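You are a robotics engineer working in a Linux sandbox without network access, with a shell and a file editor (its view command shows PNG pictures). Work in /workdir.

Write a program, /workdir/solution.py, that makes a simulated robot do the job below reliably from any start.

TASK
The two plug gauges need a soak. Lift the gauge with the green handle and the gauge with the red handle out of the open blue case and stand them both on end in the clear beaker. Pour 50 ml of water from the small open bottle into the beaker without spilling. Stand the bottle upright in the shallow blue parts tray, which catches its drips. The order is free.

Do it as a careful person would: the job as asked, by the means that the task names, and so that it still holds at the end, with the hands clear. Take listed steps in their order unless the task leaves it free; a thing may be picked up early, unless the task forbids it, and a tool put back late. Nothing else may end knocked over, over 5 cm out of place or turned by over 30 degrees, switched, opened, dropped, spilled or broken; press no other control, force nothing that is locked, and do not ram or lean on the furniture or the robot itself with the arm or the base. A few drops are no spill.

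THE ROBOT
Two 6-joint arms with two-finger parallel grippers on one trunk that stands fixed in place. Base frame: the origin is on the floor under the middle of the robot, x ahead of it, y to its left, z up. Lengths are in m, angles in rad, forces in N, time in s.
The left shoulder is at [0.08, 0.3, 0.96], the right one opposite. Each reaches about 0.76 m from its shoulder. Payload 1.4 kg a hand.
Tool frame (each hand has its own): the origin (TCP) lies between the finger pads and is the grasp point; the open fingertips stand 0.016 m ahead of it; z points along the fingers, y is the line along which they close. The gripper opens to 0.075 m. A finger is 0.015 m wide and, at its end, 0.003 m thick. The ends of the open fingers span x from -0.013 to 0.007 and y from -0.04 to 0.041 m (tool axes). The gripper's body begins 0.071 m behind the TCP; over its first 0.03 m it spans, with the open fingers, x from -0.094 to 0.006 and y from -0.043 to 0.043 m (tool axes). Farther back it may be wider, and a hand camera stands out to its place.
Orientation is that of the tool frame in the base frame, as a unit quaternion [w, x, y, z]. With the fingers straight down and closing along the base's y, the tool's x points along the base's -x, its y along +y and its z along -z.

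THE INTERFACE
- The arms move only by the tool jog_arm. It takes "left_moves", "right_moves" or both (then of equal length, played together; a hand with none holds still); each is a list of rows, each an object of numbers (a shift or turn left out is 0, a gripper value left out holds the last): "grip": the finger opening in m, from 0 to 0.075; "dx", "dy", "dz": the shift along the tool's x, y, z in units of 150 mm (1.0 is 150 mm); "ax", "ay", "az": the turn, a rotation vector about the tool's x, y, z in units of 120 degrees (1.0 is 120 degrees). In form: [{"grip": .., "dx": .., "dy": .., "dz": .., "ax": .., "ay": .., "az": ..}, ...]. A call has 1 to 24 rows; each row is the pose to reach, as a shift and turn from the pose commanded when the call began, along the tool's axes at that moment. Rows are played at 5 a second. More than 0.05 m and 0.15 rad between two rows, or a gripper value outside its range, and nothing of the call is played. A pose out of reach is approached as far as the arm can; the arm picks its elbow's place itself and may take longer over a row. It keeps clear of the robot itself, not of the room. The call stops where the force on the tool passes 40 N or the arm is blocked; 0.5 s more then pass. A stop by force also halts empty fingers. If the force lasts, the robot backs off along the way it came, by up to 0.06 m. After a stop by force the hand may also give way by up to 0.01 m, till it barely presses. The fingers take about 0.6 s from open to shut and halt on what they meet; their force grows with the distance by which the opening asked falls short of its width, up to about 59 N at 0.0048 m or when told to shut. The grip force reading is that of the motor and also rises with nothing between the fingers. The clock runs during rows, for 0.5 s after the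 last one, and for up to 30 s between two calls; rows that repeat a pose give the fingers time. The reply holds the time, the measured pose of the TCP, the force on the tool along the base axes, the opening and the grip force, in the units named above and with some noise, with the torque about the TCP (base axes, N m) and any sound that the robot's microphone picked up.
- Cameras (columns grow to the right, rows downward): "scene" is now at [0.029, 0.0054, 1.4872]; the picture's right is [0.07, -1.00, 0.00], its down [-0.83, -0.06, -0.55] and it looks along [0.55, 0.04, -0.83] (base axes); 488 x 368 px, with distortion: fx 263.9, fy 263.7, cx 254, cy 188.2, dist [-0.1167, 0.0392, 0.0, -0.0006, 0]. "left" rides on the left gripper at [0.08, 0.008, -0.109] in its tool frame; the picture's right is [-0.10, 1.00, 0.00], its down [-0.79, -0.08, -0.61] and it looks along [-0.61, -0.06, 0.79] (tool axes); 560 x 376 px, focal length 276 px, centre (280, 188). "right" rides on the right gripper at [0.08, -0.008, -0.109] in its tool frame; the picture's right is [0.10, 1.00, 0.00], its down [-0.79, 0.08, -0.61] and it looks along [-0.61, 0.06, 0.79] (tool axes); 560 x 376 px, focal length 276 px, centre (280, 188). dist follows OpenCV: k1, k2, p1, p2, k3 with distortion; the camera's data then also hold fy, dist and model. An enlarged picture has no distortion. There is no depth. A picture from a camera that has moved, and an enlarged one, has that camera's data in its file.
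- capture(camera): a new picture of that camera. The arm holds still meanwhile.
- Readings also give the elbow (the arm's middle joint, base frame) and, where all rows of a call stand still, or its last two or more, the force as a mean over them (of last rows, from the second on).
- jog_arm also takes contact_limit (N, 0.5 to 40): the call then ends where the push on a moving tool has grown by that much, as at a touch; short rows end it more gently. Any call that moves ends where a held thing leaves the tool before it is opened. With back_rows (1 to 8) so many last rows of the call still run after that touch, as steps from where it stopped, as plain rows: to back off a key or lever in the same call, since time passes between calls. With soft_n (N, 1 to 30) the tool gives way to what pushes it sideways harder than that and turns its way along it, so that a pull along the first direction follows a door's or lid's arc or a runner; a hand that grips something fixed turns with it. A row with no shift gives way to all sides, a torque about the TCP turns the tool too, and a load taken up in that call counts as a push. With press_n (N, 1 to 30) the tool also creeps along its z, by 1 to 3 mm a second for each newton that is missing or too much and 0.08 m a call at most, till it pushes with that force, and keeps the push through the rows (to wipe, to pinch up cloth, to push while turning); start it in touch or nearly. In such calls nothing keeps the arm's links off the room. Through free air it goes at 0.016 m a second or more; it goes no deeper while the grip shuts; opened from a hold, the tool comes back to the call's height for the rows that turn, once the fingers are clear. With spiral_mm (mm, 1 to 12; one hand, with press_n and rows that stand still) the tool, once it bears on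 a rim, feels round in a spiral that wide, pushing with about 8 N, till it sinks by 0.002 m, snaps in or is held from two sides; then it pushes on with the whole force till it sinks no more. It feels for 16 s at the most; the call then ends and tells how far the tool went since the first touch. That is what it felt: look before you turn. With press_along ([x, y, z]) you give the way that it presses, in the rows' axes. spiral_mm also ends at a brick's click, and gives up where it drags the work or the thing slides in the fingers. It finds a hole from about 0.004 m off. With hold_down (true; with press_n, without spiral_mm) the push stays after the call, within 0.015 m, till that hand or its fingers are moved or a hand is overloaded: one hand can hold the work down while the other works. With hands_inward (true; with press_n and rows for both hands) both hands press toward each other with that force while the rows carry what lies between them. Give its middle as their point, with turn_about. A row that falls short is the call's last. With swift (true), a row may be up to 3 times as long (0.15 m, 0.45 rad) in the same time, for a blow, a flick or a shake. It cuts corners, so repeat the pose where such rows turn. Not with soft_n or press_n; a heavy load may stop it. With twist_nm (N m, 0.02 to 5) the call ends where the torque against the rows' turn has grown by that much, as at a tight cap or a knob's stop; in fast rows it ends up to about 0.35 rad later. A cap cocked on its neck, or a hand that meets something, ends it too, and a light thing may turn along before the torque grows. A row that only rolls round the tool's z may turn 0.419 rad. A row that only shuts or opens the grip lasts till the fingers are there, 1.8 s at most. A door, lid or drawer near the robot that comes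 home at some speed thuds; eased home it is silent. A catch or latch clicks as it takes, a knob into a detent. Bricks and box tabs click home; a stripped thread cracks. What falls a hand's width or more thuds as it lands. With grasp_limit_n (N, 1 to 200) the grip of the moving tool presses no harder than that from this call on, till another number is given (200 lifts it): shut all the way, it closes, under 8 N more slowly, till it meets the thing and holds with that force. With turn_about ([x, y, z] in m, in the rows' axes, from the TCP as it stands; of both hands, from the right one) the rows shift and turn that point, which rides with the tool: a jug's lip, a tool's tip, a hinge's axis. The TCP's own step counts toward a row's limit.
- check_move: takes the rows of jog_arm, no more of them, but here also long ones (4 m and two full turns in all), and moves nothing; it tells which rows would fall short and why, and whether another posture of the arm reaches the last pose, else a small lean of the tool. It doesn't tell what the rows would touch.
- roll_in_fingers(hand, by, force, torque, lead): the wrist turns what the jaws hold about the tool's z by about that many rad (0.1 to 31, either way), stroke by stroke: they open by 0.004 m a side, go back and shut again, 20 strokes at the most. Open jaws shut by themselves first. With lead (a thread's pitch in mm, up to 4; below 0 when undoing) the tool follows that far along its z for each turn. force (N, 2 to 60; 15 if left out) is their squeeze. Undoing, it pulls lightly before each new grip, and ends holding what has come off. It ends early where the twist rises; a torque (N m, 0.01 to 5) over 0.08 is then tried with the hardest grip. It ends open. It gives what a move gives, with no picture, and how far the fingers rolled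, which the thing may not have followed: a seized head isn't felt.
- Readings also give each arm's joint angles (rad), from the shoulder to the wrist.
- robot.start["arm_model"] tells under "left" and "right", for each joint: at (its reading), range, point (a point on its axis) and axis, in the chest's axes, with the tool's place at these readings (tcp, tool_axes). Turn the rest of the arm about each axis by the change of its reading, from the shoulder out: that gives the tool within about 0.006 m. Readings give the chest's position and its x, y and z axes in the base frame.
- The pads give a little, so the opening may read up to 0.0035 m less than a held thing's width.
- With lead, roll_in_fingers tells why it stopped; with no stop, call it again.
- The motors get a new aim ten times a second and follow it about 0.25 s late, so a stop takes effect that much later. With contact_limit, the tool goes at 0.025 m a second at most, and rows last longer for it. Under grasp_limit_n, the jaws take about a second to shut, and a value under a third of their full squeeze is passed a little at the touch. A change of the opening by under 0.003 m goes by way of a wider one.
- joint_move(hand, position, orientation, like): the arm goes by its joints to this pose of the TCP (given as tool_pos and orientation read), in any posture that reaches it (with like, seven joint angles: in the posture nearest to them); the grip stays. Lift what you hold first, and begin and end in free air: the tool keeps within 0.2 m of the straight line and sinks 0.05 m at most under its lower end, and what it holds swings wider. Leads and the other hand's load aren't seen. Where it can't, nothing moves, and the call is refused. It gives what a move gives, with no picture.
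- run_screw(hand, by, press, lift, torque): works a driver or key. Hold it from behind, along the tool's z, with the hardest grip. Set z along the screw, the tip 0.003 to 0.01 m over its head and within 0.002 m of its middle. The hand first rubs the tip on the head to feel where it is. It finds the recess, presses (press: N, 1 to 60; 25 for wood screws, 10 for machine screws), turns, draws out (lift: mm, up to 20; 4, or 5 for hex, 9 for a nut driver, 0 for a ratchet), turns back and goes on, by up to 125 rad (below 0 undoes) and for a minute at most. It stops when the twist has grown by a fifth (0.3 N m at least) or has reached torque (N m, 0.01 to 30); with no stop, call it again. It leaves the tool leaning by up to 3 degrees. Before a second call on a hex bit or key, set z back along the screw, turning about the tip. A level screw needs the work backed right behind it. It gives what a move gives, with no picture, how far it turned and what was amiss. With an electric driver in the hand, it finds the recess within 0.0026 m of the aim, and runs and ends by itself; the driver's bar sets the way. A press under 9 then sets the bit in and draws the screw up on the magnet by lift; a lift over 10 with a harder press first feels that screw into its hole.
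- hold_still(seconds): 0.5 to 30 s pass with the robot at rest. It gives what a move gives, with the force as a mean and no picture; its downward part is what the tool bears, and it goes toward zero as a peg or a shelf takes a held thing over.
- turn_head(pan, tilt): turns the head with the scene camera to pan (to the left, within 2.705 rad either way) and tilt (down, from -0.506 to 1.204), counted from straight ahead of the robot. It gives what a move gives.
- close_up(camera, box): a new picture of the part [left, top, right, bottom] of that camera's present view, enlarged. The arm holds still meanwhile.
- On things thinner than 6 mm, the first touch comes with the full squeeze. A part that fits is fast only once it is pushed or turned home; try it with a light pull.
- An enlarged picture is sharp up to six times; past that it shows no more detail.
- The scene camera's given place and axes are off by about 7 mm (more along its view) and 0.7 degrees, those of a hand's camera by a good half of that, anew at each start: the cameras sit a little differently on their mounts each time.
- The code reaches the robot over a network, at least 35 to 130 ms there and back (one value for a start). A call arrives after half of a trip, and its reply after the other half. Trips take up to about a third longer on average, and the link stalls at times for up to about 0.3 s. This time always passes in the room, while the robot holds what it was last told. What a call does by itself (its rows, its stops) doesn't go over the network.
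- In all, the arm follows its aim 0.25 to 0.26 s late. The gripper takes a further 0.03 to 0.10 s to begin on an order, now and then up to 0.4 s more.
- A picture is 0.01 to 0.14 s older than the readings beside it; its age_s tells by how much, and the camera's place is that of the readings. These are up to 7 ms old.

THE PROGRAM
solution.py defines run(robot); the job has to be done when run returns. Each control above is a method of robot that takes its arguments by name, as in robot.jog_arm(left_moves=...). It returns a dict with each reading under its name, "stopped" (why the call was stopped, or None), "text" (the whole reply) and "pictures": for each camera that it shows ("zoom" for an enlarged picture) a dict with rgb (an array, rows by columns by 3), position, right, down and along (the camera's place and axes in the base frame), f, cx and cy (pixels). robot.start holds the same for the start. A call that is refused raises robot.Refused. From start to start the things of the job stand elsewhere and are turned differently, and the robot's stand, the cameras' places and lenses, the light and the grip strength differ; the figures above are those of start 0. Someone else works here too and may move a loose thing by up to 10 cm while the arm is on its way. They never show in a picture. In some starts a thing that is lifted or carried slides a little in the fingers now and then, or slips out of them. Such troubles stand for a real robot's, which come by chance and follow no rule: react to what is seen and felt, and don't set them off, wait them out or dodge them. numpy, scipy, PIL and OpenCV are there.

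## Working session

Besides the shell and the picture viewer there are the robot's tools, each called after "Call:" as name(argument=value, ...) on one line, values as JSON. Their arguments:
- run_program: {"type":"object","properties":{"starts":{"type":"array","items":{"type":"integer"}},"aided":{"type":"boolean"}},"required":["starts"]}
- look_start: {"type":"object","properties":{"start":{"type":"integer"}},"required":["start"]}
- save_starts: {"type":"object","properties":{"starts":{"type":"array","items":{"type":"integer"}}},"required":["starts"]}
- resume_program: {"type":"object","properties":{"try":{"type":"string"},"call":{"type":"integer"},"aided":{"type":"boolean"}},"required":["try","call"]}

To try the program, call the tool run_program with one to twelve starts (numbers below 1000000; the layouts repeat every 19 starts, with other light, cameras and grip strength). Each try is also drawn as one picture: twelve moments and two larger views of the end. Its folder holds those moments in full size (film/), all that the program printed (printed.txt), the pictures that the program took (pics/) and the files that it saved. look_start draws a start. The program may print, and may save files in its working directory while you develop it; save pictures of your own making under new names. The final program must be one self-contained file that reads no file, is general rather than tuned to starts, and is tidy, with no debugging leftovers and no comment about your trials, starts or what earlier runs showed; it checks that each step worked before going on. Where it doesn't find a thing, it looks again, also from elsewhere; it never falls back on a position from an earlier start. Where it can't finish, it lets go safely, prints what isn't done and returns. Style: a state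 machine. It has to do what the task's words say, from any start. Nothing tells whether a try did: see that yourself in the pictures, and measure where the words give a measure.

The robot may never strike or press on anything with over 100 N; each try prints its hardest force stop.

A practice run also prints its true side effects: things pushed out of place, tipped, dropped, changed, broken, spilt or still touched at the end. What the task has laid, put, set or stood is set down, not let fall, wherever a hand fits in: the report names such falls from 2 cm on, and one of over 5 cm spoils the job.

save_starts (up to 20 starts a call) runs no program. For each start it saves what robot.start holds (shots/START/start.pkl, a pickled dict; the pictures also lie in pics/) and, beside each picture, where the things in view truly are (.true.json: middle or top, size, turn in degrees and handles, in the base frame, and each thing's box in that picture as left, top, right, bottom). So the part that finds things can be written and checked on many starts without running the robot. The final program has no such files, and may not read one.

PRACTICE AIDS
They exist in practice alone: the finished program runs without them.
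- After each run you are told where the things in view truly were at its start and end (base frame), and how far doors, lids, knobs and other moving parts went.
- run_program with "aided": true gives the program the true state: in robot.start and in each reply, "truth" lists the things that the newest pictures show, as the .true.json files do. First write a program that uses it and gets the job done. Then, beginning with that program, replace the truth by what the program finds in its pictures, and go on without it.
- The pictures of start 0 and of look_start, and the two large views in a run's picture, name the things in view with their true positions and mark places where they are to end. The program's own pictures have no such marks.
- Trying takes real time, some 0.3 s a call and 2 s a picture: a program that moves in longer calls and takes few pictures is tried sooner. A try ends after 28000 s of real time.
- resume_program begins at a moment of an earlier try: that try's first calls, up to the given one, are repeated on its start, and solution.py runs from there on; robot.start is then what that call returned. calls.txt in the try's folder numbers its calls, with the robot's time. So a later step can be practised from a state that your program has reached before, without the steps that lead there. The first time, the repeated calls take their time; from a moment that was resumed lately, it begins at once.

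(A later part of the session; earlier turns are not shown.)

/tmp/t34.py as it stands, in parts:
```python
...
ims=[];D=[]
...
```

View /workdir/runs/044_start121/film.png

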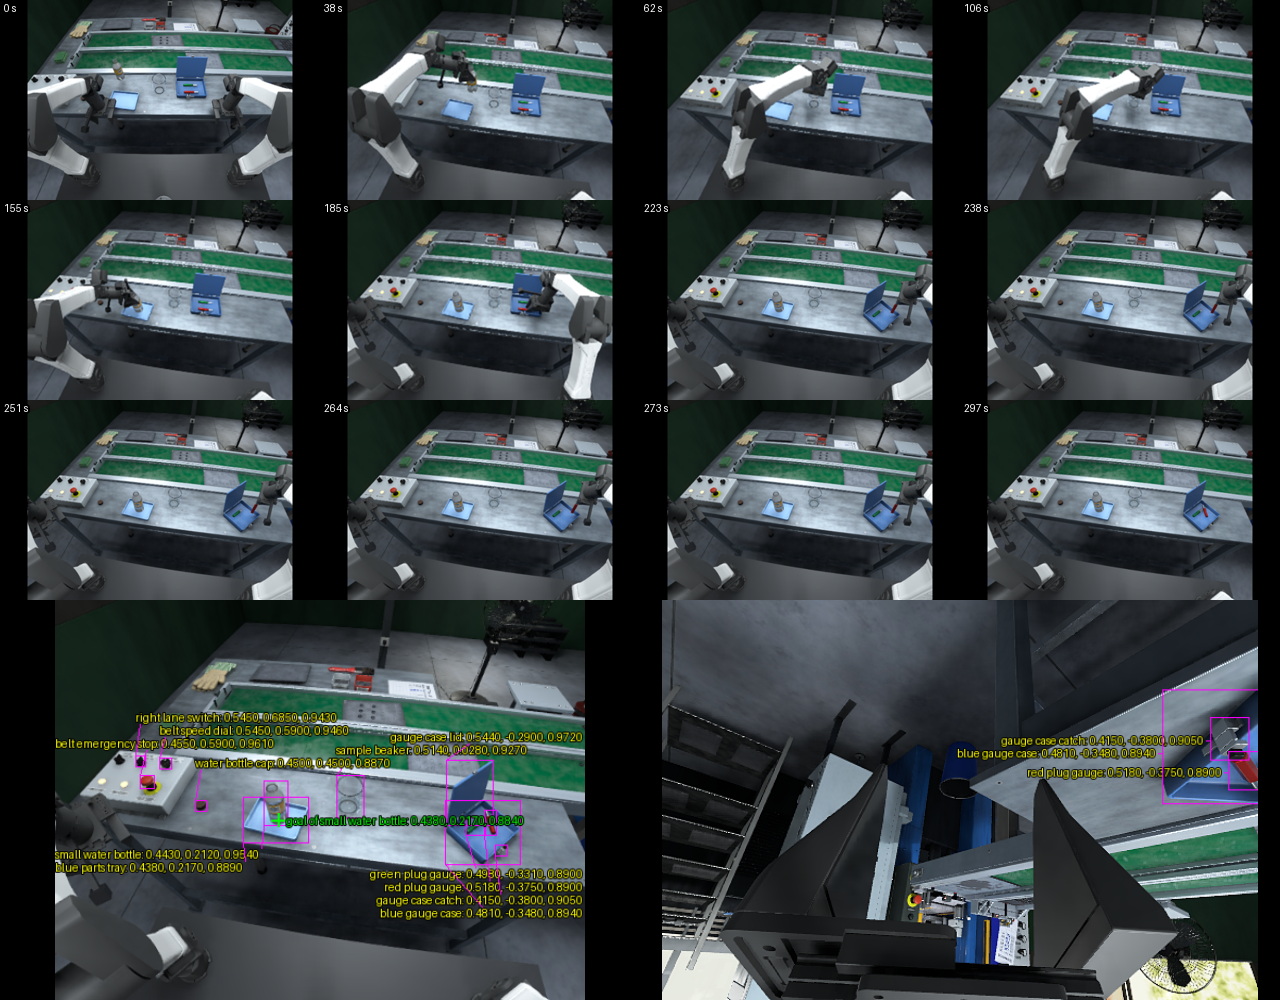

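```bash
cd /workdir && awk '$2>176 && $2<226' runs/044_start121/calls.txt | tr '\n' ';'; echo; ls runs/044_start121/pics/*.png | xargs -n1 basename | awk -F_ '$1>165 && $1<215' | tr '\n' ' '; echo; sed -n '/^class Arm/,$p' src/p1_core.py; sed -n 1,56p src/p1_core.py; sed -n '/^def gripper_points/,/^class Obstacles/p' src/p1_core.py
```

```text
178 176.8 s jog_arm;179 177.5 s jog_arm;180 178.3 s jog_arm;181 178.4 s capture;182 179.4 s jog_arm;183 179.5 s capture;184 180.5 s jog_arm;185 181.5 s jog_arm;186 182.5 s jog_arm;187 183.5 s jog_arm;188 184.4 s jog_arm;189 185.4 s jog_arm;190 186.4 s jog_arm;191 187.4 s jog_arm;192 189.0 s jog_arm;193 190.3 s jog_arm;194 190.4 s capture;195 191.5 s jog_arm;196 197.0 s jog_arm;197 201.5 s jog_arm;198 201.5 s capture;199 201.7 s capture;200 202.8 s hold_still;201 207.3 s jog_arm;202 207.4 s capture;203 208.1 s close_up;204 208.6 s close_up;205 208.7 s close_up;206 210.4 s hold_still;207 210.4 s capture;208 211.2 s close_up;209 211.6 s close_up;210 211.8 s close_up;211 213.4 s hold_still;212 213.5 s capture;213 214.2 s close_up;214 214.7 s close_up;215 214.8 s close_up;216 216.4 s hold_still;217 216.5 s capture;218 217.3 s close_up;219 217.8 s close_up;220 217.9 s close_up;221 219.5 s hold_still;222 219.6 s capture;223 220.4 s close_up;224 220.8 s close_up;225 220.9 s close_up;226 222.5 s hold_still;227 222.6 s capture;228 223.6 s close_up;229 224.0 s close_up;230 224.1 s close_up;231 225.8 s hold_still;232 225.8 s capture;
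166_zoom.png 168_zoom.png 171_left.png 172_scene.png 174_left.png 175_scene.png 187_scene.png 193_scene.png 194_zoom.png 195_zoom.png 196_zoom.png 197_scene.png 198_zoom.png 199_zoom.png 201_scene.png 205_right.png 207_right.png 
class Arm:
    """One arm. It keeps track of the commanded pose and leads each soft joint by its friction and its load."""

    FRICTION = np.array([0.003, 0.010, 0.010, 0.008, 0.006, 0.004])
    MOST_TRIM = 0.045
    RAISE = np.array([0, -1.0, -0.5, 0.3, 0, 0])

    def __init__(self, link, side):
        self.link, self.side = link, side
        self.kinematics = Kinematics(link.robot.start["arm_model"][side], np.array(link.robot.start["chest position"]))
        self.base = self.kinematics.points[0]
        self.camera = Camera(link, side, self)
        self.error = NO_ERROR
        self.resume()

    def resume(self):
        """Take up from where the arm stands."""
        self.aim, self.goal_q = self.read_pose, self.q
        self.trim, self.way = np.zeros(6), np.zeros(6)

    def reading(self, name):
        return self.link.readings[f"{self.side}_{name}"]

    def corrected(self, pose):
        """Where the tool truly is at a reading, as far as `error` is known."""
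        return Pose(pose.p + self.error.p, self.error.R @ pose.R)

    def as_read(self, pose):
        return Pose(pose.p - self.error.p, self.error.R.T @ pose.R)

    @property
    def read_pose(self):
        w, x, y, z = self.reading("orientation")
        return Pose(np.array(self.reading("tool_pos")), Rotation.from_quat([x, y, z, w]).as_matrix())

    @property
    def pose(self):
        return self.corrected(self.read_pose)

    @property
    def goal(self):
        return self.corrected(self.kinematics.pose(self.goal_q))

    @property
    def q(self):
        return np.array(self.reading("joint angles"))[JOINTS]

    @property
    def gap(self):
        return self.reading("finger_gap")

    def bearing(self, point):
        return heading_of(point - self.base)

    def ease(self, *poses):
        return self.kinematics.ease(*map(self.as_read, poses))

    def limbs(self, q):
        """Points round the upper arm and round the forearm in a posture."""
        shoulder, elbow, wrist = self.kinematics.chain(q)[2][1:4]
        return [np.concatenate([end + circle(radius, 0, 12) @ turn_between(UP, b - a).T for end in (a, b)])
                for a, b, radius in ((shoulder, elbow, 0.05), (elbow, wrist, 0.04))]

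    def learn_error(self, point, way, true_point, true_way):
        """Correct the readings, by which a point and a direction that are tied to the tool seem to be elsewhere."""
        swing, tool = turn_between(way, true_way), self.pose.p
        self.error = Pose(self.error.p + true_point + swing @ (tool - point) - tool, swing @ self.error.R)

    def play(self, postures, grip=None):
        """Send joint postures as rows, one row each."""
        kin = self.kinematics
        for first in range(0, len(postures), 24):
            rows = []
            for q in postures[first:first + 24]:
                self.way = np.clip(self.way + (q - self.goal_q) / 0.003, -1, 1)
                self.goal_q = q
                aim = kin.pose(np.clip(q + self.FRICTION * self.way + self.trim, kin.low + 0.02, kin.high - 0.02))
                move = np.r_[relative(aim.p, self.aim) / 0.15, turn_vector(self.aim.R.T @ aim.R) / math.radians(120)]
                rows.append(dict(zip(("dx", "dy", "dz", "ax", "ay", "az"), move.tolist())))
                if grip is not None:
                    rows[-1]["grip"] = grip
            try:
                reply = self.link.call("jog_arm", **{f"{self.side}_moves": rows})
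                if reply["stopped"] or "out of reach" in reply["text"]:
                    raise Setback(f"the {self.side} arm stopped short: {reply['stopped'] or 'out of reach'}")
            except Setback:
                self.resume()
                raise
            self.aim = aim

    def move(self, *poses, step=0.025, swing=0.08, grip=None):
        """Go through the poses in straight lines, by at most `step` and `swing` a row."""
        start, q, postures = self.goal, self.goal_q, []
        for end in poses:
            rotation = turn_vector(start.R.T @ end.R)
            count = math.ceil(max(np.linalg.norm(end.p - start.p) / step, np.linalg.norm(rotation) / swing, 1))
            for part in np.arange(1, count + 1) / count:
                pose = Pose(start.p + (end.p - start.p) * part, start.R @ turn(rotation * part))
                q = self.kinematics.solve(self.as_read(pose), q, within=0.01)
                if q is None:
                    raise Setback(f"a pose is out of the {self.side} arm's reach")
                postures.append(q)
            start = end
        self.play(postures, grip)

    def arcs(self, end):
        """Ever higher swings by the joints to a posture."""
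        kin, share = self.kinematics, np.linspace(0, 1, 120)
        for height in (0, 0.1, 0.2, 0.35, 0.5):
            way = self.goal_q + np.outer(share, end - self.goal_q) + np.outer(np.sin(math.pi * share), height * self.RAISE)
            yield np.clip(way, kin.low + kin.MARGIN, kin.high - kin.MARGIN)

    def low_ways(self, end, turn_first):
        """Ever higher ways to a posture on which the tool keeps over the straight line and turns at one end of it."""
        kin, share = self.kinematics, np.linspace(0, 1, 120)
        start, goal = kin.pose(self.goal_q).p, kin.pose(end).p
        shift, twist = ((0.6, 1), (0, 0.7)) if turn_first else ((0, 0.35), (0.3, 1))
        swing = self.goal_q + np.outer(np.interp(share, twist, (0, 1)), end - self.goal_q)
        for slope, hump in ((1, 0), (0.85, 0), (0.7, 0.012), (0.6, 0.025), (0.4, 0.04)):
            climb = (0, slope) if goal[2] > start[2] else (1 - slope, 1)
            points = np.column_stack([np.interp(share, *axis) for axis in zip((shift, shift, climb), zip(start, goal))])
            points[:, 2] += np.interp(share, (0, 0.08, 0.85, 1), (0, hump, hump, 0))
            yield [kin.steer(point, q) for point, q in zip(points, swing)]

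    def travel(self, goal, obstacles, load=(), grip=None, turn_first=False):
        """Go by the joints to a pose, as high as the obstacles call for. A load goes slowly, low and straight if it can."""
        kin = self.kinematics
        end = kin.solve(self.as_read(goal))
        if end is None:
            raise Setback(f"a pose is out of the {self.side} arm's reach")
        body, tried = np.array([*gripper_points(max(self.gap, grip or 0)), *load]), []
        ways, step, leeway = self.arcs(end), 0.03, 0
        if len(load):
            ways, step, leeway = itertools.chain(self.low_ways(end, turn_first), ways), 0.02, 0.012
        for way in ways:
            poses = [kin.pose(q) for q in (*way[::4], end)]
            room = np.array([obstacles.clearance(placed(body, pose) + leeway * UP) for pose in poses])
            wanted = [room[k] + 0.15 * np.linalg.norm([pose.p - poses[k].p for pose in poses], axis=1) for k in (0, -1)]
            tried.append(((room - np.min(wanted, axis=0).clip(max=0.035)).min(), way))
            if tried[-1][0] > -0.004:
                break
        way = max(tried, key=lambda option: option[0])[1]
        poses = [kin.pose(q) for q in way]
        rows = np.cumsum([0] + [max(np.linalg.norm(b.p - a.p) / step, np.linalg.norm(turn_vector(a.R.T @ b.R)) / 0.1)
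                                for a, b in zip(poses, poses[1:])])
        self.play([way[min(np.searchsorted(rows, row), len(way) - 1)]
                   for row in np.linspace(0, rows[-1], math.ceil(rows[-1]) + 2)[1:]], grip)

    def rise(self, z):
        """Go straight up to a height, or as far as the arm reaches."""
        start = self.goal
        for lift in np.arange(z - start.p[2], 0.005, -0.02):
            if self.kinematics.solve(self.as_read(shifted(start, lift * UP)), self.goal_q) is not None:
                return self.move(shifted(start, lift * UP))

    def settle(self, within=0.002):
        """Trim the joints till the tool stands at its goal. Only for use in free air."""
        for _ in range(3):
            goal, pose = self.goal, self.pose
            if np.linalg.norm(goal.p - pose.p) < within and np.linalg.norm(turn_vector(goal.R.T @ pose.R)) < 8 * within:
                return
            short = self.goal_q - self.q
            short[np.abs(short) < 0.002] = 0
            self.trim = np.clip(self.trim + short, -self.MOST_TRIM, self.MOST_TRIM)
            self.way = np.where(short == 0, self.way, np.sign(short))
            self.play([self.goal_q])

    def creep(self, *poses):
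        """Go slowly through the poses; each leg makes up for the lag that the leg before it ended with."""
        for pose in poses:
            self.move(shifted(pose, np.clip(self.goal.p - self.pose.p, -0.015, 0.015)), step=0.005)

    def sink_to(self, z, step=0.002):
        """Go straight down to a height in steps so small that the tool hardly passes it."""
        for _ in range(math.ceil((self.pose.p[2] - z) / step) + 1):
            if self.pose.p[2] > z + step / 2:
                self.move(shifted(self.goal, -step * UP))

    def lower_till_touch(self, depth, step=0.003):
        """Feel down by at most `depth`; the tool has touched where it stops following. Returns whether it has."""
        heights, lag = [self.pose.p[2]] * 2, self.pose.p[2] - self.goal.p[2]
        for _ in range(math.ceil(depth / step)):
            self.move(shifted(self.goal, -step * UP), step=step)
            heights.append(self.pose.p[2])
            behind = heights[-1] - self.goal.p[2] - lag
            if behind > 0.014 or behind > 0.0065 and heights[-3] - heights[-1] < 0.7 * step:
                return True
        return False

    def set_gap(self, gap):
        self.link.call("jog_arm", **{f"{self.side}_moves": [{"grip": gap}]})

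    def squeeze(self, force):
        self.link.call("jog_arm", **{f"{self.side}_moves": [{"grip": 0}] * 3}, grasp_limit_n=force)
"""Soak two plug gauges: pour 50 ml into the beaker, stand the bottle in the tray, stand the gauges in the beaker.

The left hand works the bottle and the right hand the gauges. The head camera finds things roughly and reads the
water level; each hand's own camera guides that hand, because the arms are soft and their readings are a little off.
Lengths are in m; angles are in rad, except headings, pitches and slants, which are in degrees.
"""
import itertools
import math
from collections import Counter, namedtuple

import cv2
import numpy as np
from scipy import ndimage
from scipy.optimize import least_squares
from scipy.spatial.transform import Rotation
from scipy.special import ndtr

# Sizes of the workplace and its things.
BENCH_Z = 0.88
BEAKER_RADIUS, BEAKER_BORE, BEAKER_HEIGHT, BEAKER_FLOOR = 0.036, 0.033, 0.095, 0.003
BOTTLE_RADIUS, BOTTLE_HEIGHT, MOUTH_RADIUS = 0.0245, 0.14, 0.011
TRAY_SIZE, TRAY_FLOOR = (0.15, 0.11, 0.018), 0.004
CASE_SIZE, CASE_WALL, CASE_FLOOR, LID_OPEN = (0.13, 0.164, 0.028), 0.005, 0.0035, 105
LID_SIZE, LABEL_SPAN = (0.012, 0.164, 0.132), (0.051, 0.090)
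FOOT_RING, RIM = (0.0219, 0.0265, 0.001), (0.0337, 0.0354, 0.094)  # inner radius, outer radius, height
SPOUT_LENGTH, SPOUT_ARC = 0.0035, 29
CASE_WALLS = [((x, 0, 0.014), (CASE_WALL, 0.164, 0.028)) for x in (-0.0625, 0.0625)]
CASE_WALLS += [((0, y, 0.014), (0.13, CASE_WALL, 0.028)) for y in (-0.0795, 0.0795)]
CASE_CATCH = (-0.072, 0.02, 0.023), (0.02, 0.02, 0.046)  # middle and size, like the walls
WATER_INDEX = 1.333
WORK_AREA, GAUGE_AREA = ((0.28, 0.74), (-0.5, 0.55)), ((0.28, 0.74), (-0.8, 0.55))
CONTROLS_Y = 0.49  # the belt's controls stand on the bench somewhere left of this
GAUGE_LENGTH, HANDLE_LENGTH, HANDLE_FLATS, HANDLE_RADIUS, STEEL_RADIUS = 0.08, 0.054, 0.013, 0.0072, 0.005

# The gripper in its tool frame: rows of (z, x of the finger's slanted edge, finger thickness).
FINGER = np.array([(0.016, -0.003, 0.003), (0.004, -0.014, 0.005), (-0.0085, -0.0255, 0.007), (-0.029, -0.046, 0.012),
                   (-0.041, -0.060, 0.016), (-0.047, -0.077, 0.018), (-0.053, -0.094, 0.020), (-0.095, -0.094, 0.022)])
FINGERTIP, FINGER_BACK, TIP_ROUNDING = np.array([FINGER[0, 1], 0, FINGER[0, 0]]), 0.0065, 0.0045
HAND_CAMERA = np.array([0.08, 0.0, -0.109])
WIDE_OPEN = 0.075
UP = np.array([0.0, 0.0, 1.0])


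class Setback(Exception):
    """A step did not work out."""


# A picture that makes no sense may also end a step with a numerical error.
MISHAPS = (Setback, ArithmeticError, LookupError, ValueError, cv2.error)


# ---------------------------------------------------------------------------------------------------------- geometry

Pose = namedtuple("Pose", "p R")
ORIGIN = NO_ERROR = Pose(np.zeros(3), np.eye(3))

def gripper_points(gap, across=3):
    """Points on the fingers, the body, the wrist and the hand camera, in the tool frame."""
    points = []
    for z in np.linspace(FINGER[0, 0], FINGER[-1, 0], 24):
        edge, thick = (np.interp(-z, -FINGER[:, 0], FINGER[:, k]) for k in (1, 2))
        points += itertools.product(np.linspace(FINGER_BACK, edge, 5), np.linspace(-1, 1, across) * (gap / 2 + thick), [z])
    points += itertools.product(np.linspace(FINGER_BACK, -0.094, 5), (-0.043, 0.043), (-0.071, -0.101))
    for z in np.linspace(-0.1, -0.2, 5):
        points += list(circle(0.034, z, 10) + [-0.044, 0, 0])
    points += itertools.product((0.03, 0.055, 0.08, 0.108), (-0.022, 0.022), (-0.105, -0.135))
    return np.array(points)


def depth_out(beyond):
    """The distance from a body, negative inside it, given how far a point lies beyond each of its square faces."""
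    return np.linalg.norm(np.maximum(beyond, 0), axis=-1) + np.minimum(beyond.max(axis=-1), 0)


class Obstacles:
```

```bash
cd /workdir && ls runs/044_start121/pics/*.png | xargs -n1 basename | awk -F_ '$1>200 && $1<240' | tr '\n' ' '; echo; ls runs/044_start112/pics/*.png | xargs -n1 basename | awk -F_ '$1<80' | tr '\n' ' '; awk '$1>165 && $1<180' runs/044_start121/calls.txt | tr '\n' ';'; ls runs/044_start121/film
```

```text
201_scene.png 205_right.png 207_right.png 219_right.png 224_right.png 225_scene.png 228_scene.png 229_zoom.png 230_zoom.png 231_zoom.png 233_scene.png 234_zoom.png 235_zoom.png 236_zoom.png 238_scene.png 239_zoom.png 
000_left.png 000_right.png 000_scene.png 003_left.png 005_left.png 009_right.png 011_right.png 016_scene.png 017_zoom.png 018_zoom.png 019_zoom.png 022_scene.png 023_left.png 025_left.png 027_left.png 033_left.png 038_scene.png 044_scene.png 045_zoom.png 046_zoom.png 047_zoom.png 050_scene.png 051_left.png 056_left.png 062_left.png 067_left.png 072_scene.png 073_zoom.png 074_zoom.png 075_zoom.png 076_zoom.png 077_zoom.png 078_zoom.png 079_zoom.png 166 160.1 s jog_arm;167 161.5 s jog_arm;168 166.5 s jog_arm;169 166.6 s capture;170 167.4 s close_up;171 168.0 s close_up;172 168.1 s close_up;173 168.2 s capture;174 168.3 s close_up;175 168.4 s close_up;176 175.2 s jog_arm;177 175.3 s capture;178 176.8 s jog_arm;179 177.5 s jog_arm;00_0s.png
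01_38s.png
02_62s.png
03_106s.png
04_155s.png
05_185s.png
06_223s.png
07_238s.png
08_251s.png
09_264s.png
10_273s.png
11_297s.png
```

```bash
cd /workdir && cat > /tmp/m2.py <<'E'
import sys,cv2,numpy as np,glob
cols=int(sys.argv[1]); ims=[]
for a in sys.argv[2:]:
    run,idx=a.split(':')
    for i in idx.split(','):
        f=glob.glob(f'/workdir/runs/{run}/pics/{int(i):03d}_*.png')[0]
        im=cv2.imread(f); s=min(560/im.shape[1],376/im.shape[0]); im=cv2.resize(im,None,fx=s,fy=s,interpolation=cv2.INTER_AREA)
        t=np.zeros((376,560,3),np.uint8); t[:im.shape[0],:im.shape[1]]=im[:376,:560]
        cv2.putText(t,f'{run[-3:]} {i}',(4,16),0,0.55,(0,255,255),2); ims.append(t)
while len(ims)%cols: ims.append(np.zeros_like(ims[0]))
cv2.imwrite('/workdir/view/a.png',np.vstack([np.hstack(ims[i:i+cols]) for i in range(0,len(ims),cols)]))
E
python /tmp/m2.py 3 044_start121:201,205,207,219,224,225
```

```text
(no output)
```

View /workdir/view/a.png

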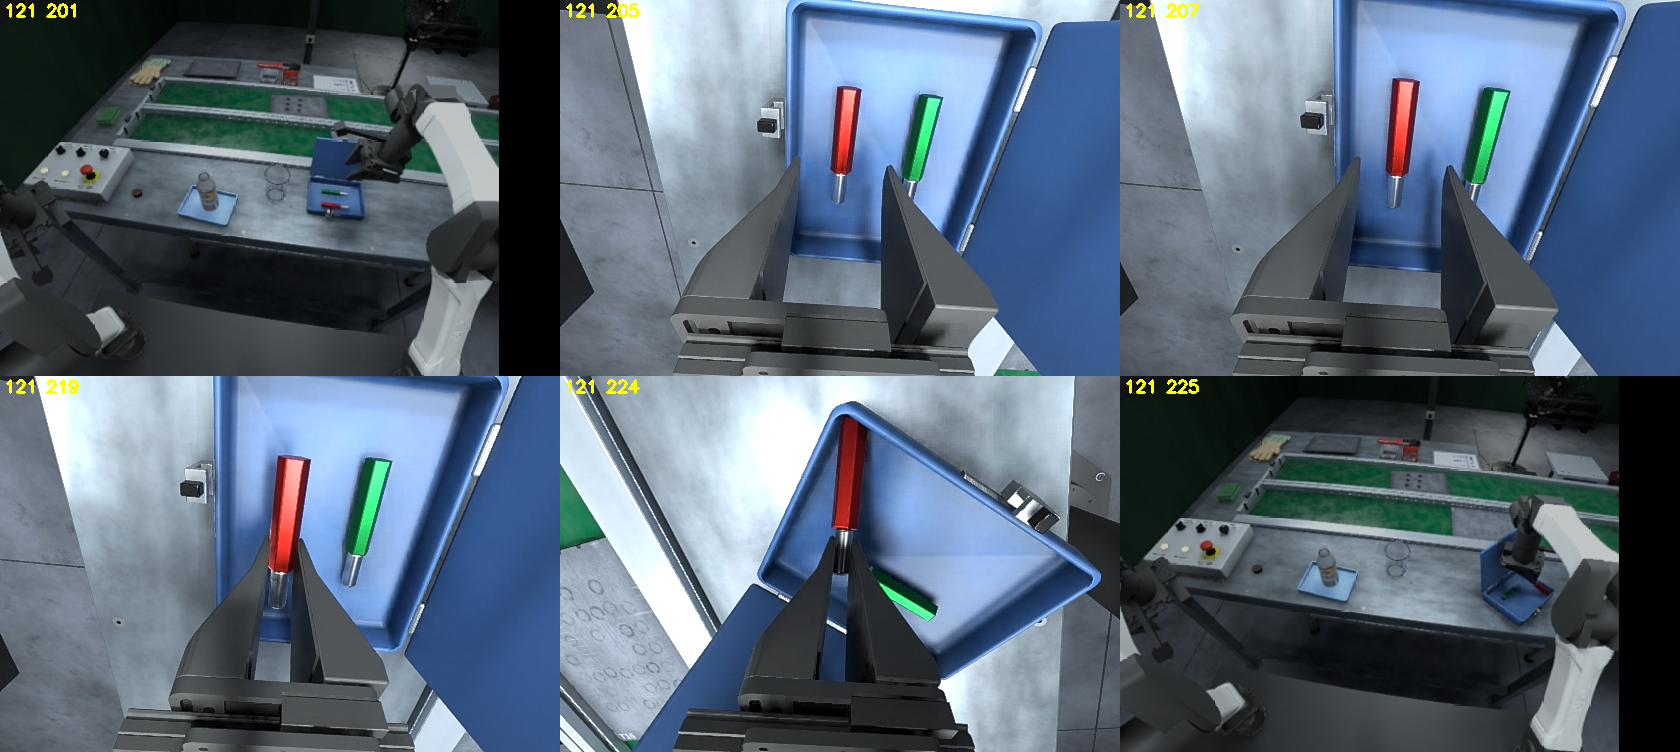

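```bash
cd /workdir && for s in 110 113 114 115 116 117 119 123 126 127; do echo -n "$s: "; ls runs/044_start$s/pics/*_right.png | xargs -n1 basename | sed 's/_right.png//' | sed -n 4,12p | tr '\n' ' '; echo; done; python /tmp/m2.py 3 044_start112:025,027,033,038,051,056,062,067,072
```

```text
110: 164 166 180 186 204 209 222 236 242 
113: 187 192 206 224 228 243 247 275 280 
114: 187 192 218 223 237 242 271 276 291 
115: 183 188 204 209 226 229 259 273 286 
116: 179 181 194 199 218 232 244 277 282 
117: 198 203 207 220 225 240 254 266 272 
119: 185 187 198 203 218 231 245 251 282 
123: 227 229 234 246 251 261 263 276 289 
126: 179 183 199 204 224 229 242 254 260 
127: 181 183 195 200 212 214 229 245 251 
```

View /workdir/view/a.png

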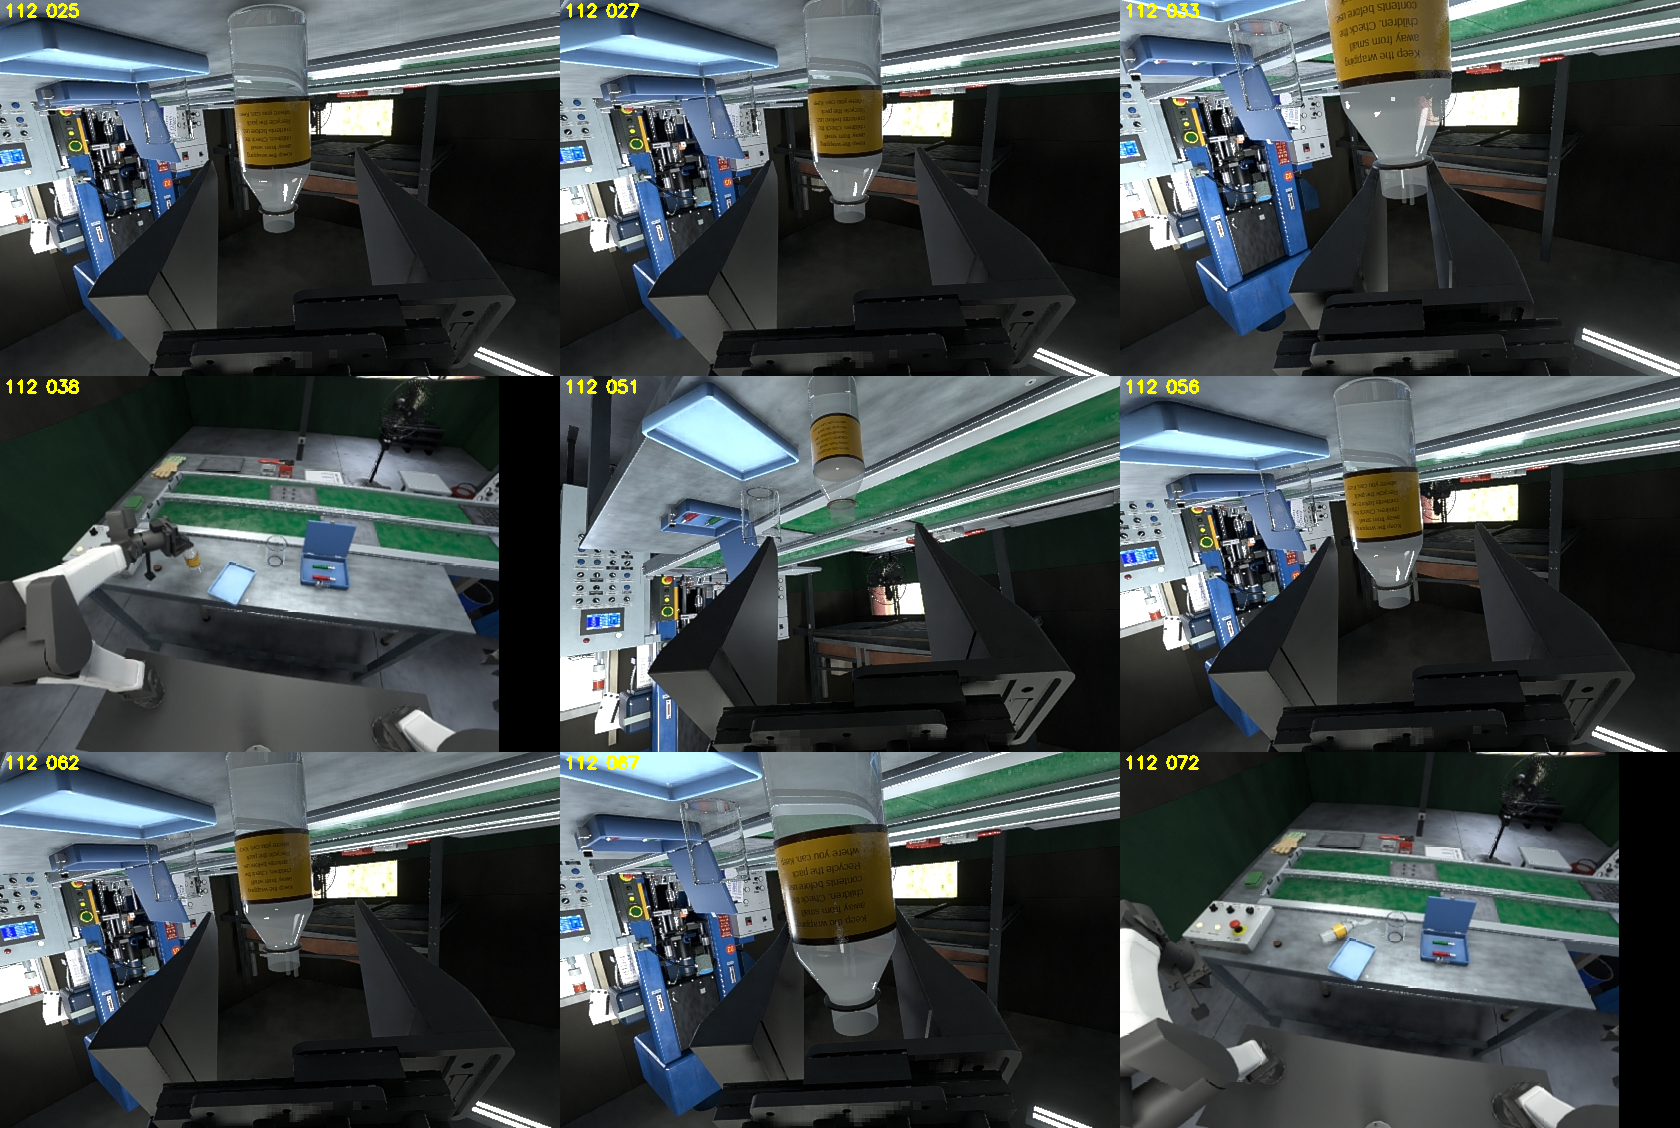

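```bash
cd /workdir && python - <<'E'
import glob,re
n=0
for f in sorted(glob.glob('runs/0*/log.txt')):
    t=open(f).read()
    if '== tip_bottle' not in t and 'grip_bottle' not in t: continue
    n+=1; st=''
    for l in t.split('\n'):
        if '==' in l: st=l.split('==')[1].split()[0]
        m=re.search(r'fit_held_bottle \[([^\]]*)\] ([\d.]+)deg ([\d.]+)',l)
        if m:
            v=[float(x) for x in m.group(1).split()]
            if sum(x*x for x in v)**.5>6 and int(f[5:8])>=12: print(f[5:18],st,l[:170])
        if 'SETBACK' in l and ('bottle' in l or '(left hand)' in l) and int(f[5:8])>=12: print(f[5:18],st,l[:150])
print(n)
E
grep -l -E "bottle slipped|left hand\): the held" runs/*/printed.txt; python /tmp/m2.py 3 044_start121:219 044_start116:194,199 044_start126:199,204 044_start115:204 044_start119:198 044_start127:195 044_start110:180
```

```text
012_start2/lo grip_bottle [15 48s] fit_held_bottle [7.2 2.  6. ] 0.0deg 0.46 est-true [ 8.6  3.1 10.6] tilt 1.5 true tilt 2 z [0.906, 1.049] at [117. 223.]
012_start4/lo grip_bottle [18 27s] SETBACK no way to the bottle is clear
012_start4/lo grip_bottle [22 32s] SETBACK no way to the bottle is clear
012_start4/lo grip_bottle [26 36s] SETBACK no way to the bottle is clear
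012_start4/lo grip_bottle [30 40s] SETBACK no way to the bottle is clear
012_start4/lo grip_bottle [34 44s] SETBACK no way to the bottle is clear
012_start4/lo grip_bottle [38 48s] SETBACK no way to the bottle is clear
012_start4/lo grip_bottle [42 52s] SETBACK no way to the bottle is clear
012_start4/lo grip_bottle [46 55s] SETBACK no way to the bottle is clear
012_start4/lo grip_bottle [50 59s] SETBACK no way to the bottle is clear
012_start4/lo grip_bottle [54 63s] SETBACK no way to the bottle is clear
012_start4/lo grip_bottle [58 67s] SETBACK no way to the bottle is clear
012_start4/lo grip_bottle [62 72s] SETBACK no way to the bottle is clear
017_start18/l grip_bottle [10 76s] fit_held_bottle [ 9.8 -2.6  3.6] 0.0deg 0.42 est-true [ 2.8 -3.5  8. ] tilt 1.3 true tilt 2 z [0.906, 1.048] at [18.6 97.9]
017_start18/l stand_bottle [54 182s] fit_held_bottle [-0.8 -5.5  2.7] 0.0deg 0.53 est-true [-5.3 -2.4  4.5] tilt 1.3 true tilt 6 z [0.999, 1.144] at [-115.4  147.9]
017_start18/l stand_bottle [56 184s] fit_held_bottle [-0.5 -5.7  2.3] 0.0deg 0.53 est-true [-5.9 -0.7  3.3] tilt 1.4 true tilt 5 z [0.911, 1.056] at [-115.4  146.9]
017_start4/lo grip_bottle [9 80s] SETBACK the bottle slipped out of the fingers
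017_start4/lo survey [19 112s] SETBACK not found: bottle
017_start4/lo survey [28 137s] SETBACK not found: bottle
017_start4/lo survey [37 163s] SETBACK not found: bottle
017_start4/lo survey [46 189s] SETBACK not found: bottle
017_start4/lo survey [56 216s] SETBACK not found: bottle
017_start4/lo survey [66 243s] SETBACK not found: bottle
022_start10/l grip_bottle [14 37s] fit_held_bottle [12.2 -0.4  4.8] 0.0deg 0.64 est-true [-2.7  9.2 17.8] tilt 1.7 true tilt 3 z [0.906, 1.049] at [ -5.9 283.8]
022_start4/lo grip_bottle [14 38s] fit_held_bottle [10.1 -2.   2.3] 0.0deg 0.59 est-true [  1.  -20.1   4.2] tilt 1.0 true tilt 3 z [0.902, 1.045] at [ -2.5 106.4]
022_start7/lo grip_bottle [11 29s] SETBACK the bottle is not where it was
022_start7/lo grip_bottle [18 44s] SETBACK the bottle is not where it was
022_start7/lo grip_bottle [25 59s] SETBACK the bottle is not where it was
022_start7/lo grip_bottle [32 75s] SETBACK the bottle is not where it was
022_start7/lo grip_bottle [39 91s] SETBACK the bottle is not where it was
022_start7/lo grip_bottle [46 107s] SETBACK the bottle is not where it was
022_start7/lo grip_bottle [53 123s] SETBACK the bottle is not where it was
022_start7/lo grip_bottle [60 139s] SETBACK the bottle is not where it was
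022_start7/lo grip_bottle [67 153s] SETBACK the bottle is not where it was
022_start7/lo grip_bottle [74 169s] SETBACK the bottle is not where it was
022_start7/lo grip_bottle [81 185s] SETBACK the bottle is not where it was
022_start7/lo grip_bottle [88 201s] SETBACK the bottle is not where it was
025_start2/lo grip_bottle [13 40s] fit_held_bottle [10.2  2.   4.9] 0.0deg 0.66 est-true [ 2.3  6.8 13.6] tilt 1.6 true tilt 2 z [0.906, 1.049] at [117.6 221.9]
026_start25/l grip_bottle [11 36s] SETBACK the bottle slipped in the fingers
026_start25/l put_bottle_back [12 37s] fit_held_bottle [36.2  3.8 16.1] 0.0deg 0.41 est-true [ 5.4  3.  -4.9] tilt 0.2 true tilt 2 z [0.88, 1.021] at [ 99.7 227.4]
026_start25/l tip_bottle [26 81s] fit_held_bottle [ 4.4  2.  -4.4] 0.0deg 0.64 est-true [ 5.1 -0.3  1.6] tilt 54.7 true tilt 52 z [0.954, 1.088] at [26.7 77.4]
026_start27/l grip_bottle [13 38s] fit_held_bottle [7.1 1.2 2.9] 0.0deg 0.69 est-true [ 6.7 -6.8 14.4] tilt 1.5 true tilt 2 z [0.909, 1.052] at [102.7 125.9]
026_start30/l grip_bottle [13 37s] fit_held_bottle [-8.  -2.3  5.5] 0.0deg 0.69 est-true [10.3 -4.1 -7.8] tilt 1.6 true tilt 4 z [0.906, 1.05] at [ 65.5 313.9]
028_start35/l grip_bottle [13 37s] fit_held_bottle [ 9.1 -1.8 -3.2] 0.0deg 0.65 est-true [-1.6  6.8  8.8] tilt 1.4 true tilt 3 z [0.905, 1.049] at [ 10.4 291.4]
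028_start47/l grip_bottle [13 36s] fit_held_bottle [1.8 4.  4.7] 0.0deg 0.54 est-true [1.4 8.9 9.2] tilt 1.3 true tilt 4 z [0.911, 1.054] at [ 18.  301.7]
029_start46/l grip_bottle [13 38s] fit_held_bottle [10.   1.   4.4] 0.0deg 0.68 est-true [ 2.7 -4.8 14.7] tilt 1.5 true tilt 2 z [0.909, 1.051] at [103.7 128.9]
029_start48/l grip_bottle [13 38s] fit_held_bottle [15.1  0.6 -1.4] 0.0deg 0.70 est-true [17.  -4.3 17.2] tilt 1.1 true tilt 3 z [0.904, 1.046] at [ -6.9 280.8]
029_start49/l grip_bottle [13 39s] fit_held_bottle [-5.1 -2.6  5.4] 0.0deg 0.71 est-true [-2.5 -2.8 -7.7] tilt 1.1 true tilt 4 z [0.906, 1.049] at [ 65.5 314.9]
029_start51/l grip_bottle [13 38s] fit_held_bottle [-5.  -1.2  4.2] 0.0deg 0.60 est-true [ 19.1   1.2 -11.1] tilt 1.4 true tilt 2 z [0.907, 1.049] at [  0.3 165. ]
029_start54/l grip_bottle [13 40s] fit_held_bottle [ 8.  -0.9  2.8] 0.0deg 0.62 est-true [-13.9  -6.3   9.2] tilt 1.6 true tilt 2 z [0.907, 1.049] at [  9.4 288.4]
032_start46/l grip_bottle [13 35s] fit_held_bottle [6.6 1.3 3.4] 0.0deg 0.68 est-true [ 2.2 -4.  15. ] tilt 1.4 true tilt 2 z [0.909, 1.052] at [103.7 128.9]
032_start54/l grip_bottle [13 37s] fit_held_bottle [ 7.5 -0.4  0.7] 0.0deg 0.61 est-true [-14.2  -7.1   8.6] tilt 1.8 true tilt 3 z [0.907, 1.05] at [ 10.4 289.4]
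032_start54/l stand_bottle [65 153s] fit_held_bottle [8.3 0.4 2.6] 0.0deg 0.61 est-true [-0.3 -2.7 -4.9] tilt 0.2 true tilt 5 z [1.001, 1.145] at [-27.6 162.4]
032_start59/l grip_bottle [13 37s] fit_held_bottle [7.  1.4 6.9] 0.0deg 0.70 est-true [-24.6  -6.9  13. ] tilt 0.9 true tilt 3 z [0.905, 1.048] at [123.6 218.9]
032_start64/l grip_bottle [12 37s] SETBACK the bottle slipped in the fingers
032_start64/l put_bottle_back [13 38s] fit_held_bottle [46.7  0.9 21.1] 0.0deg 0.40 est-true [19.3 -6.8 -3. ] tilt 1.5 true tilt 1 z [0.88, 1.02] at [ 95.  241.2]
033_start59/l grip_bottle [13 36s] fit_held_bottle [ 3.4 -1.5  6.2] 0.0deg 0.70 est-true [-21.   -8.8  11.7] tilt 1.3 true tilt 4 z [0.908, 1.052] at [122.6 218.9]
033_start64/l grip_bottle [13 36s] fit_held_bottle [ 5.2 -0.3  6.2] 0.0deg 0.68 est-true [14.  -4.7 -1.4] tilt 1.5 true tilt 2 z [0.903, 1.045] at [ 93.  243.2]
033_start64/l tip_bottle [77 286s] fit_held_bottle [-0.2  0.9  6.3] 0.0deg 0.55 est-true [  2.9 -10.5 -11.3] tilt 1.7 true tilt 10 z [1.006, 1.155] at [ -3.  104.2]
033_start64/l tip_bottle [113 437s] fit_held_bottle [0.6 0.7 6.9] 0.0deg 0.53 est-true [  1.2 -10.4  -8.3] tilt 1.4 true tilt 13 z [0.999, 1.151] at [ -3.  104.2]
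033_start64/l tip_bottle [125 488s] fit_held_bottle [ 0.  -0.7 -6.2] 0.0deg 0.53 est-true [  5.9  -7.3 -11.1] tilt 1.1 true tilt 7 z [1.011, 1.158] at [-30.  115.2]
034_start59/l grip_bottle [13 39s] fit_held_bottle [4.3 1.1 4.3] 0.0deg 0.69 est-true [-24.   -6.7  12. ] tilt 1.8 true tilt 4 z [0.904, 1.048] at [124.6 218.9]
034_start64/l grip_bottle [12 39s] SETBACK the bottle slipped in the fingers
034_start64/l put_bottle_back [13 40s] fit_held_bottle [48.2  0.3 24.1] 0.0deg 0.41 est-true [18.5 -6.9 -3.6] tilt 2.0 true tilt 1 z [0.88, 1.021] at [ 97.  243.2]
040_start102/ stand_bottle [54 125s] fit_held_bottle [ 5.2 -2.   2.4] 0.0deg 0.70 est-true [  6.8 -10.7 -22.2] tilt 1.3 true tilt 6 z [1.02, 1.165] at [-82.  202.2]
040_start30/l grip_bottle [13 30s] fit_held_bottle [-4.9 -2.7  4.6] 0.0deg 0.66 est-true [10.  -4.3 -7.2] tilt 1.4 true tilt 3 z [0.907, 1.05] at [ 65.5 312.9]
043_start30/l grip_bottle [13 32s] fit_held_bottle [-6.7 -1.5  5.5] 0.0deg 0.70 est-true [11.  -4.  -7.7] tilt 1.8 true tilt 3 z [0.907, 1.05] at [ 65.5 311.9]
73
runs/017_start4/printed.txt
runs/026_start25/printed.txt
runs/032_start64/printed.txt
runs/034_start64/printed.txt
runs/044_start112/printed.txt
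```

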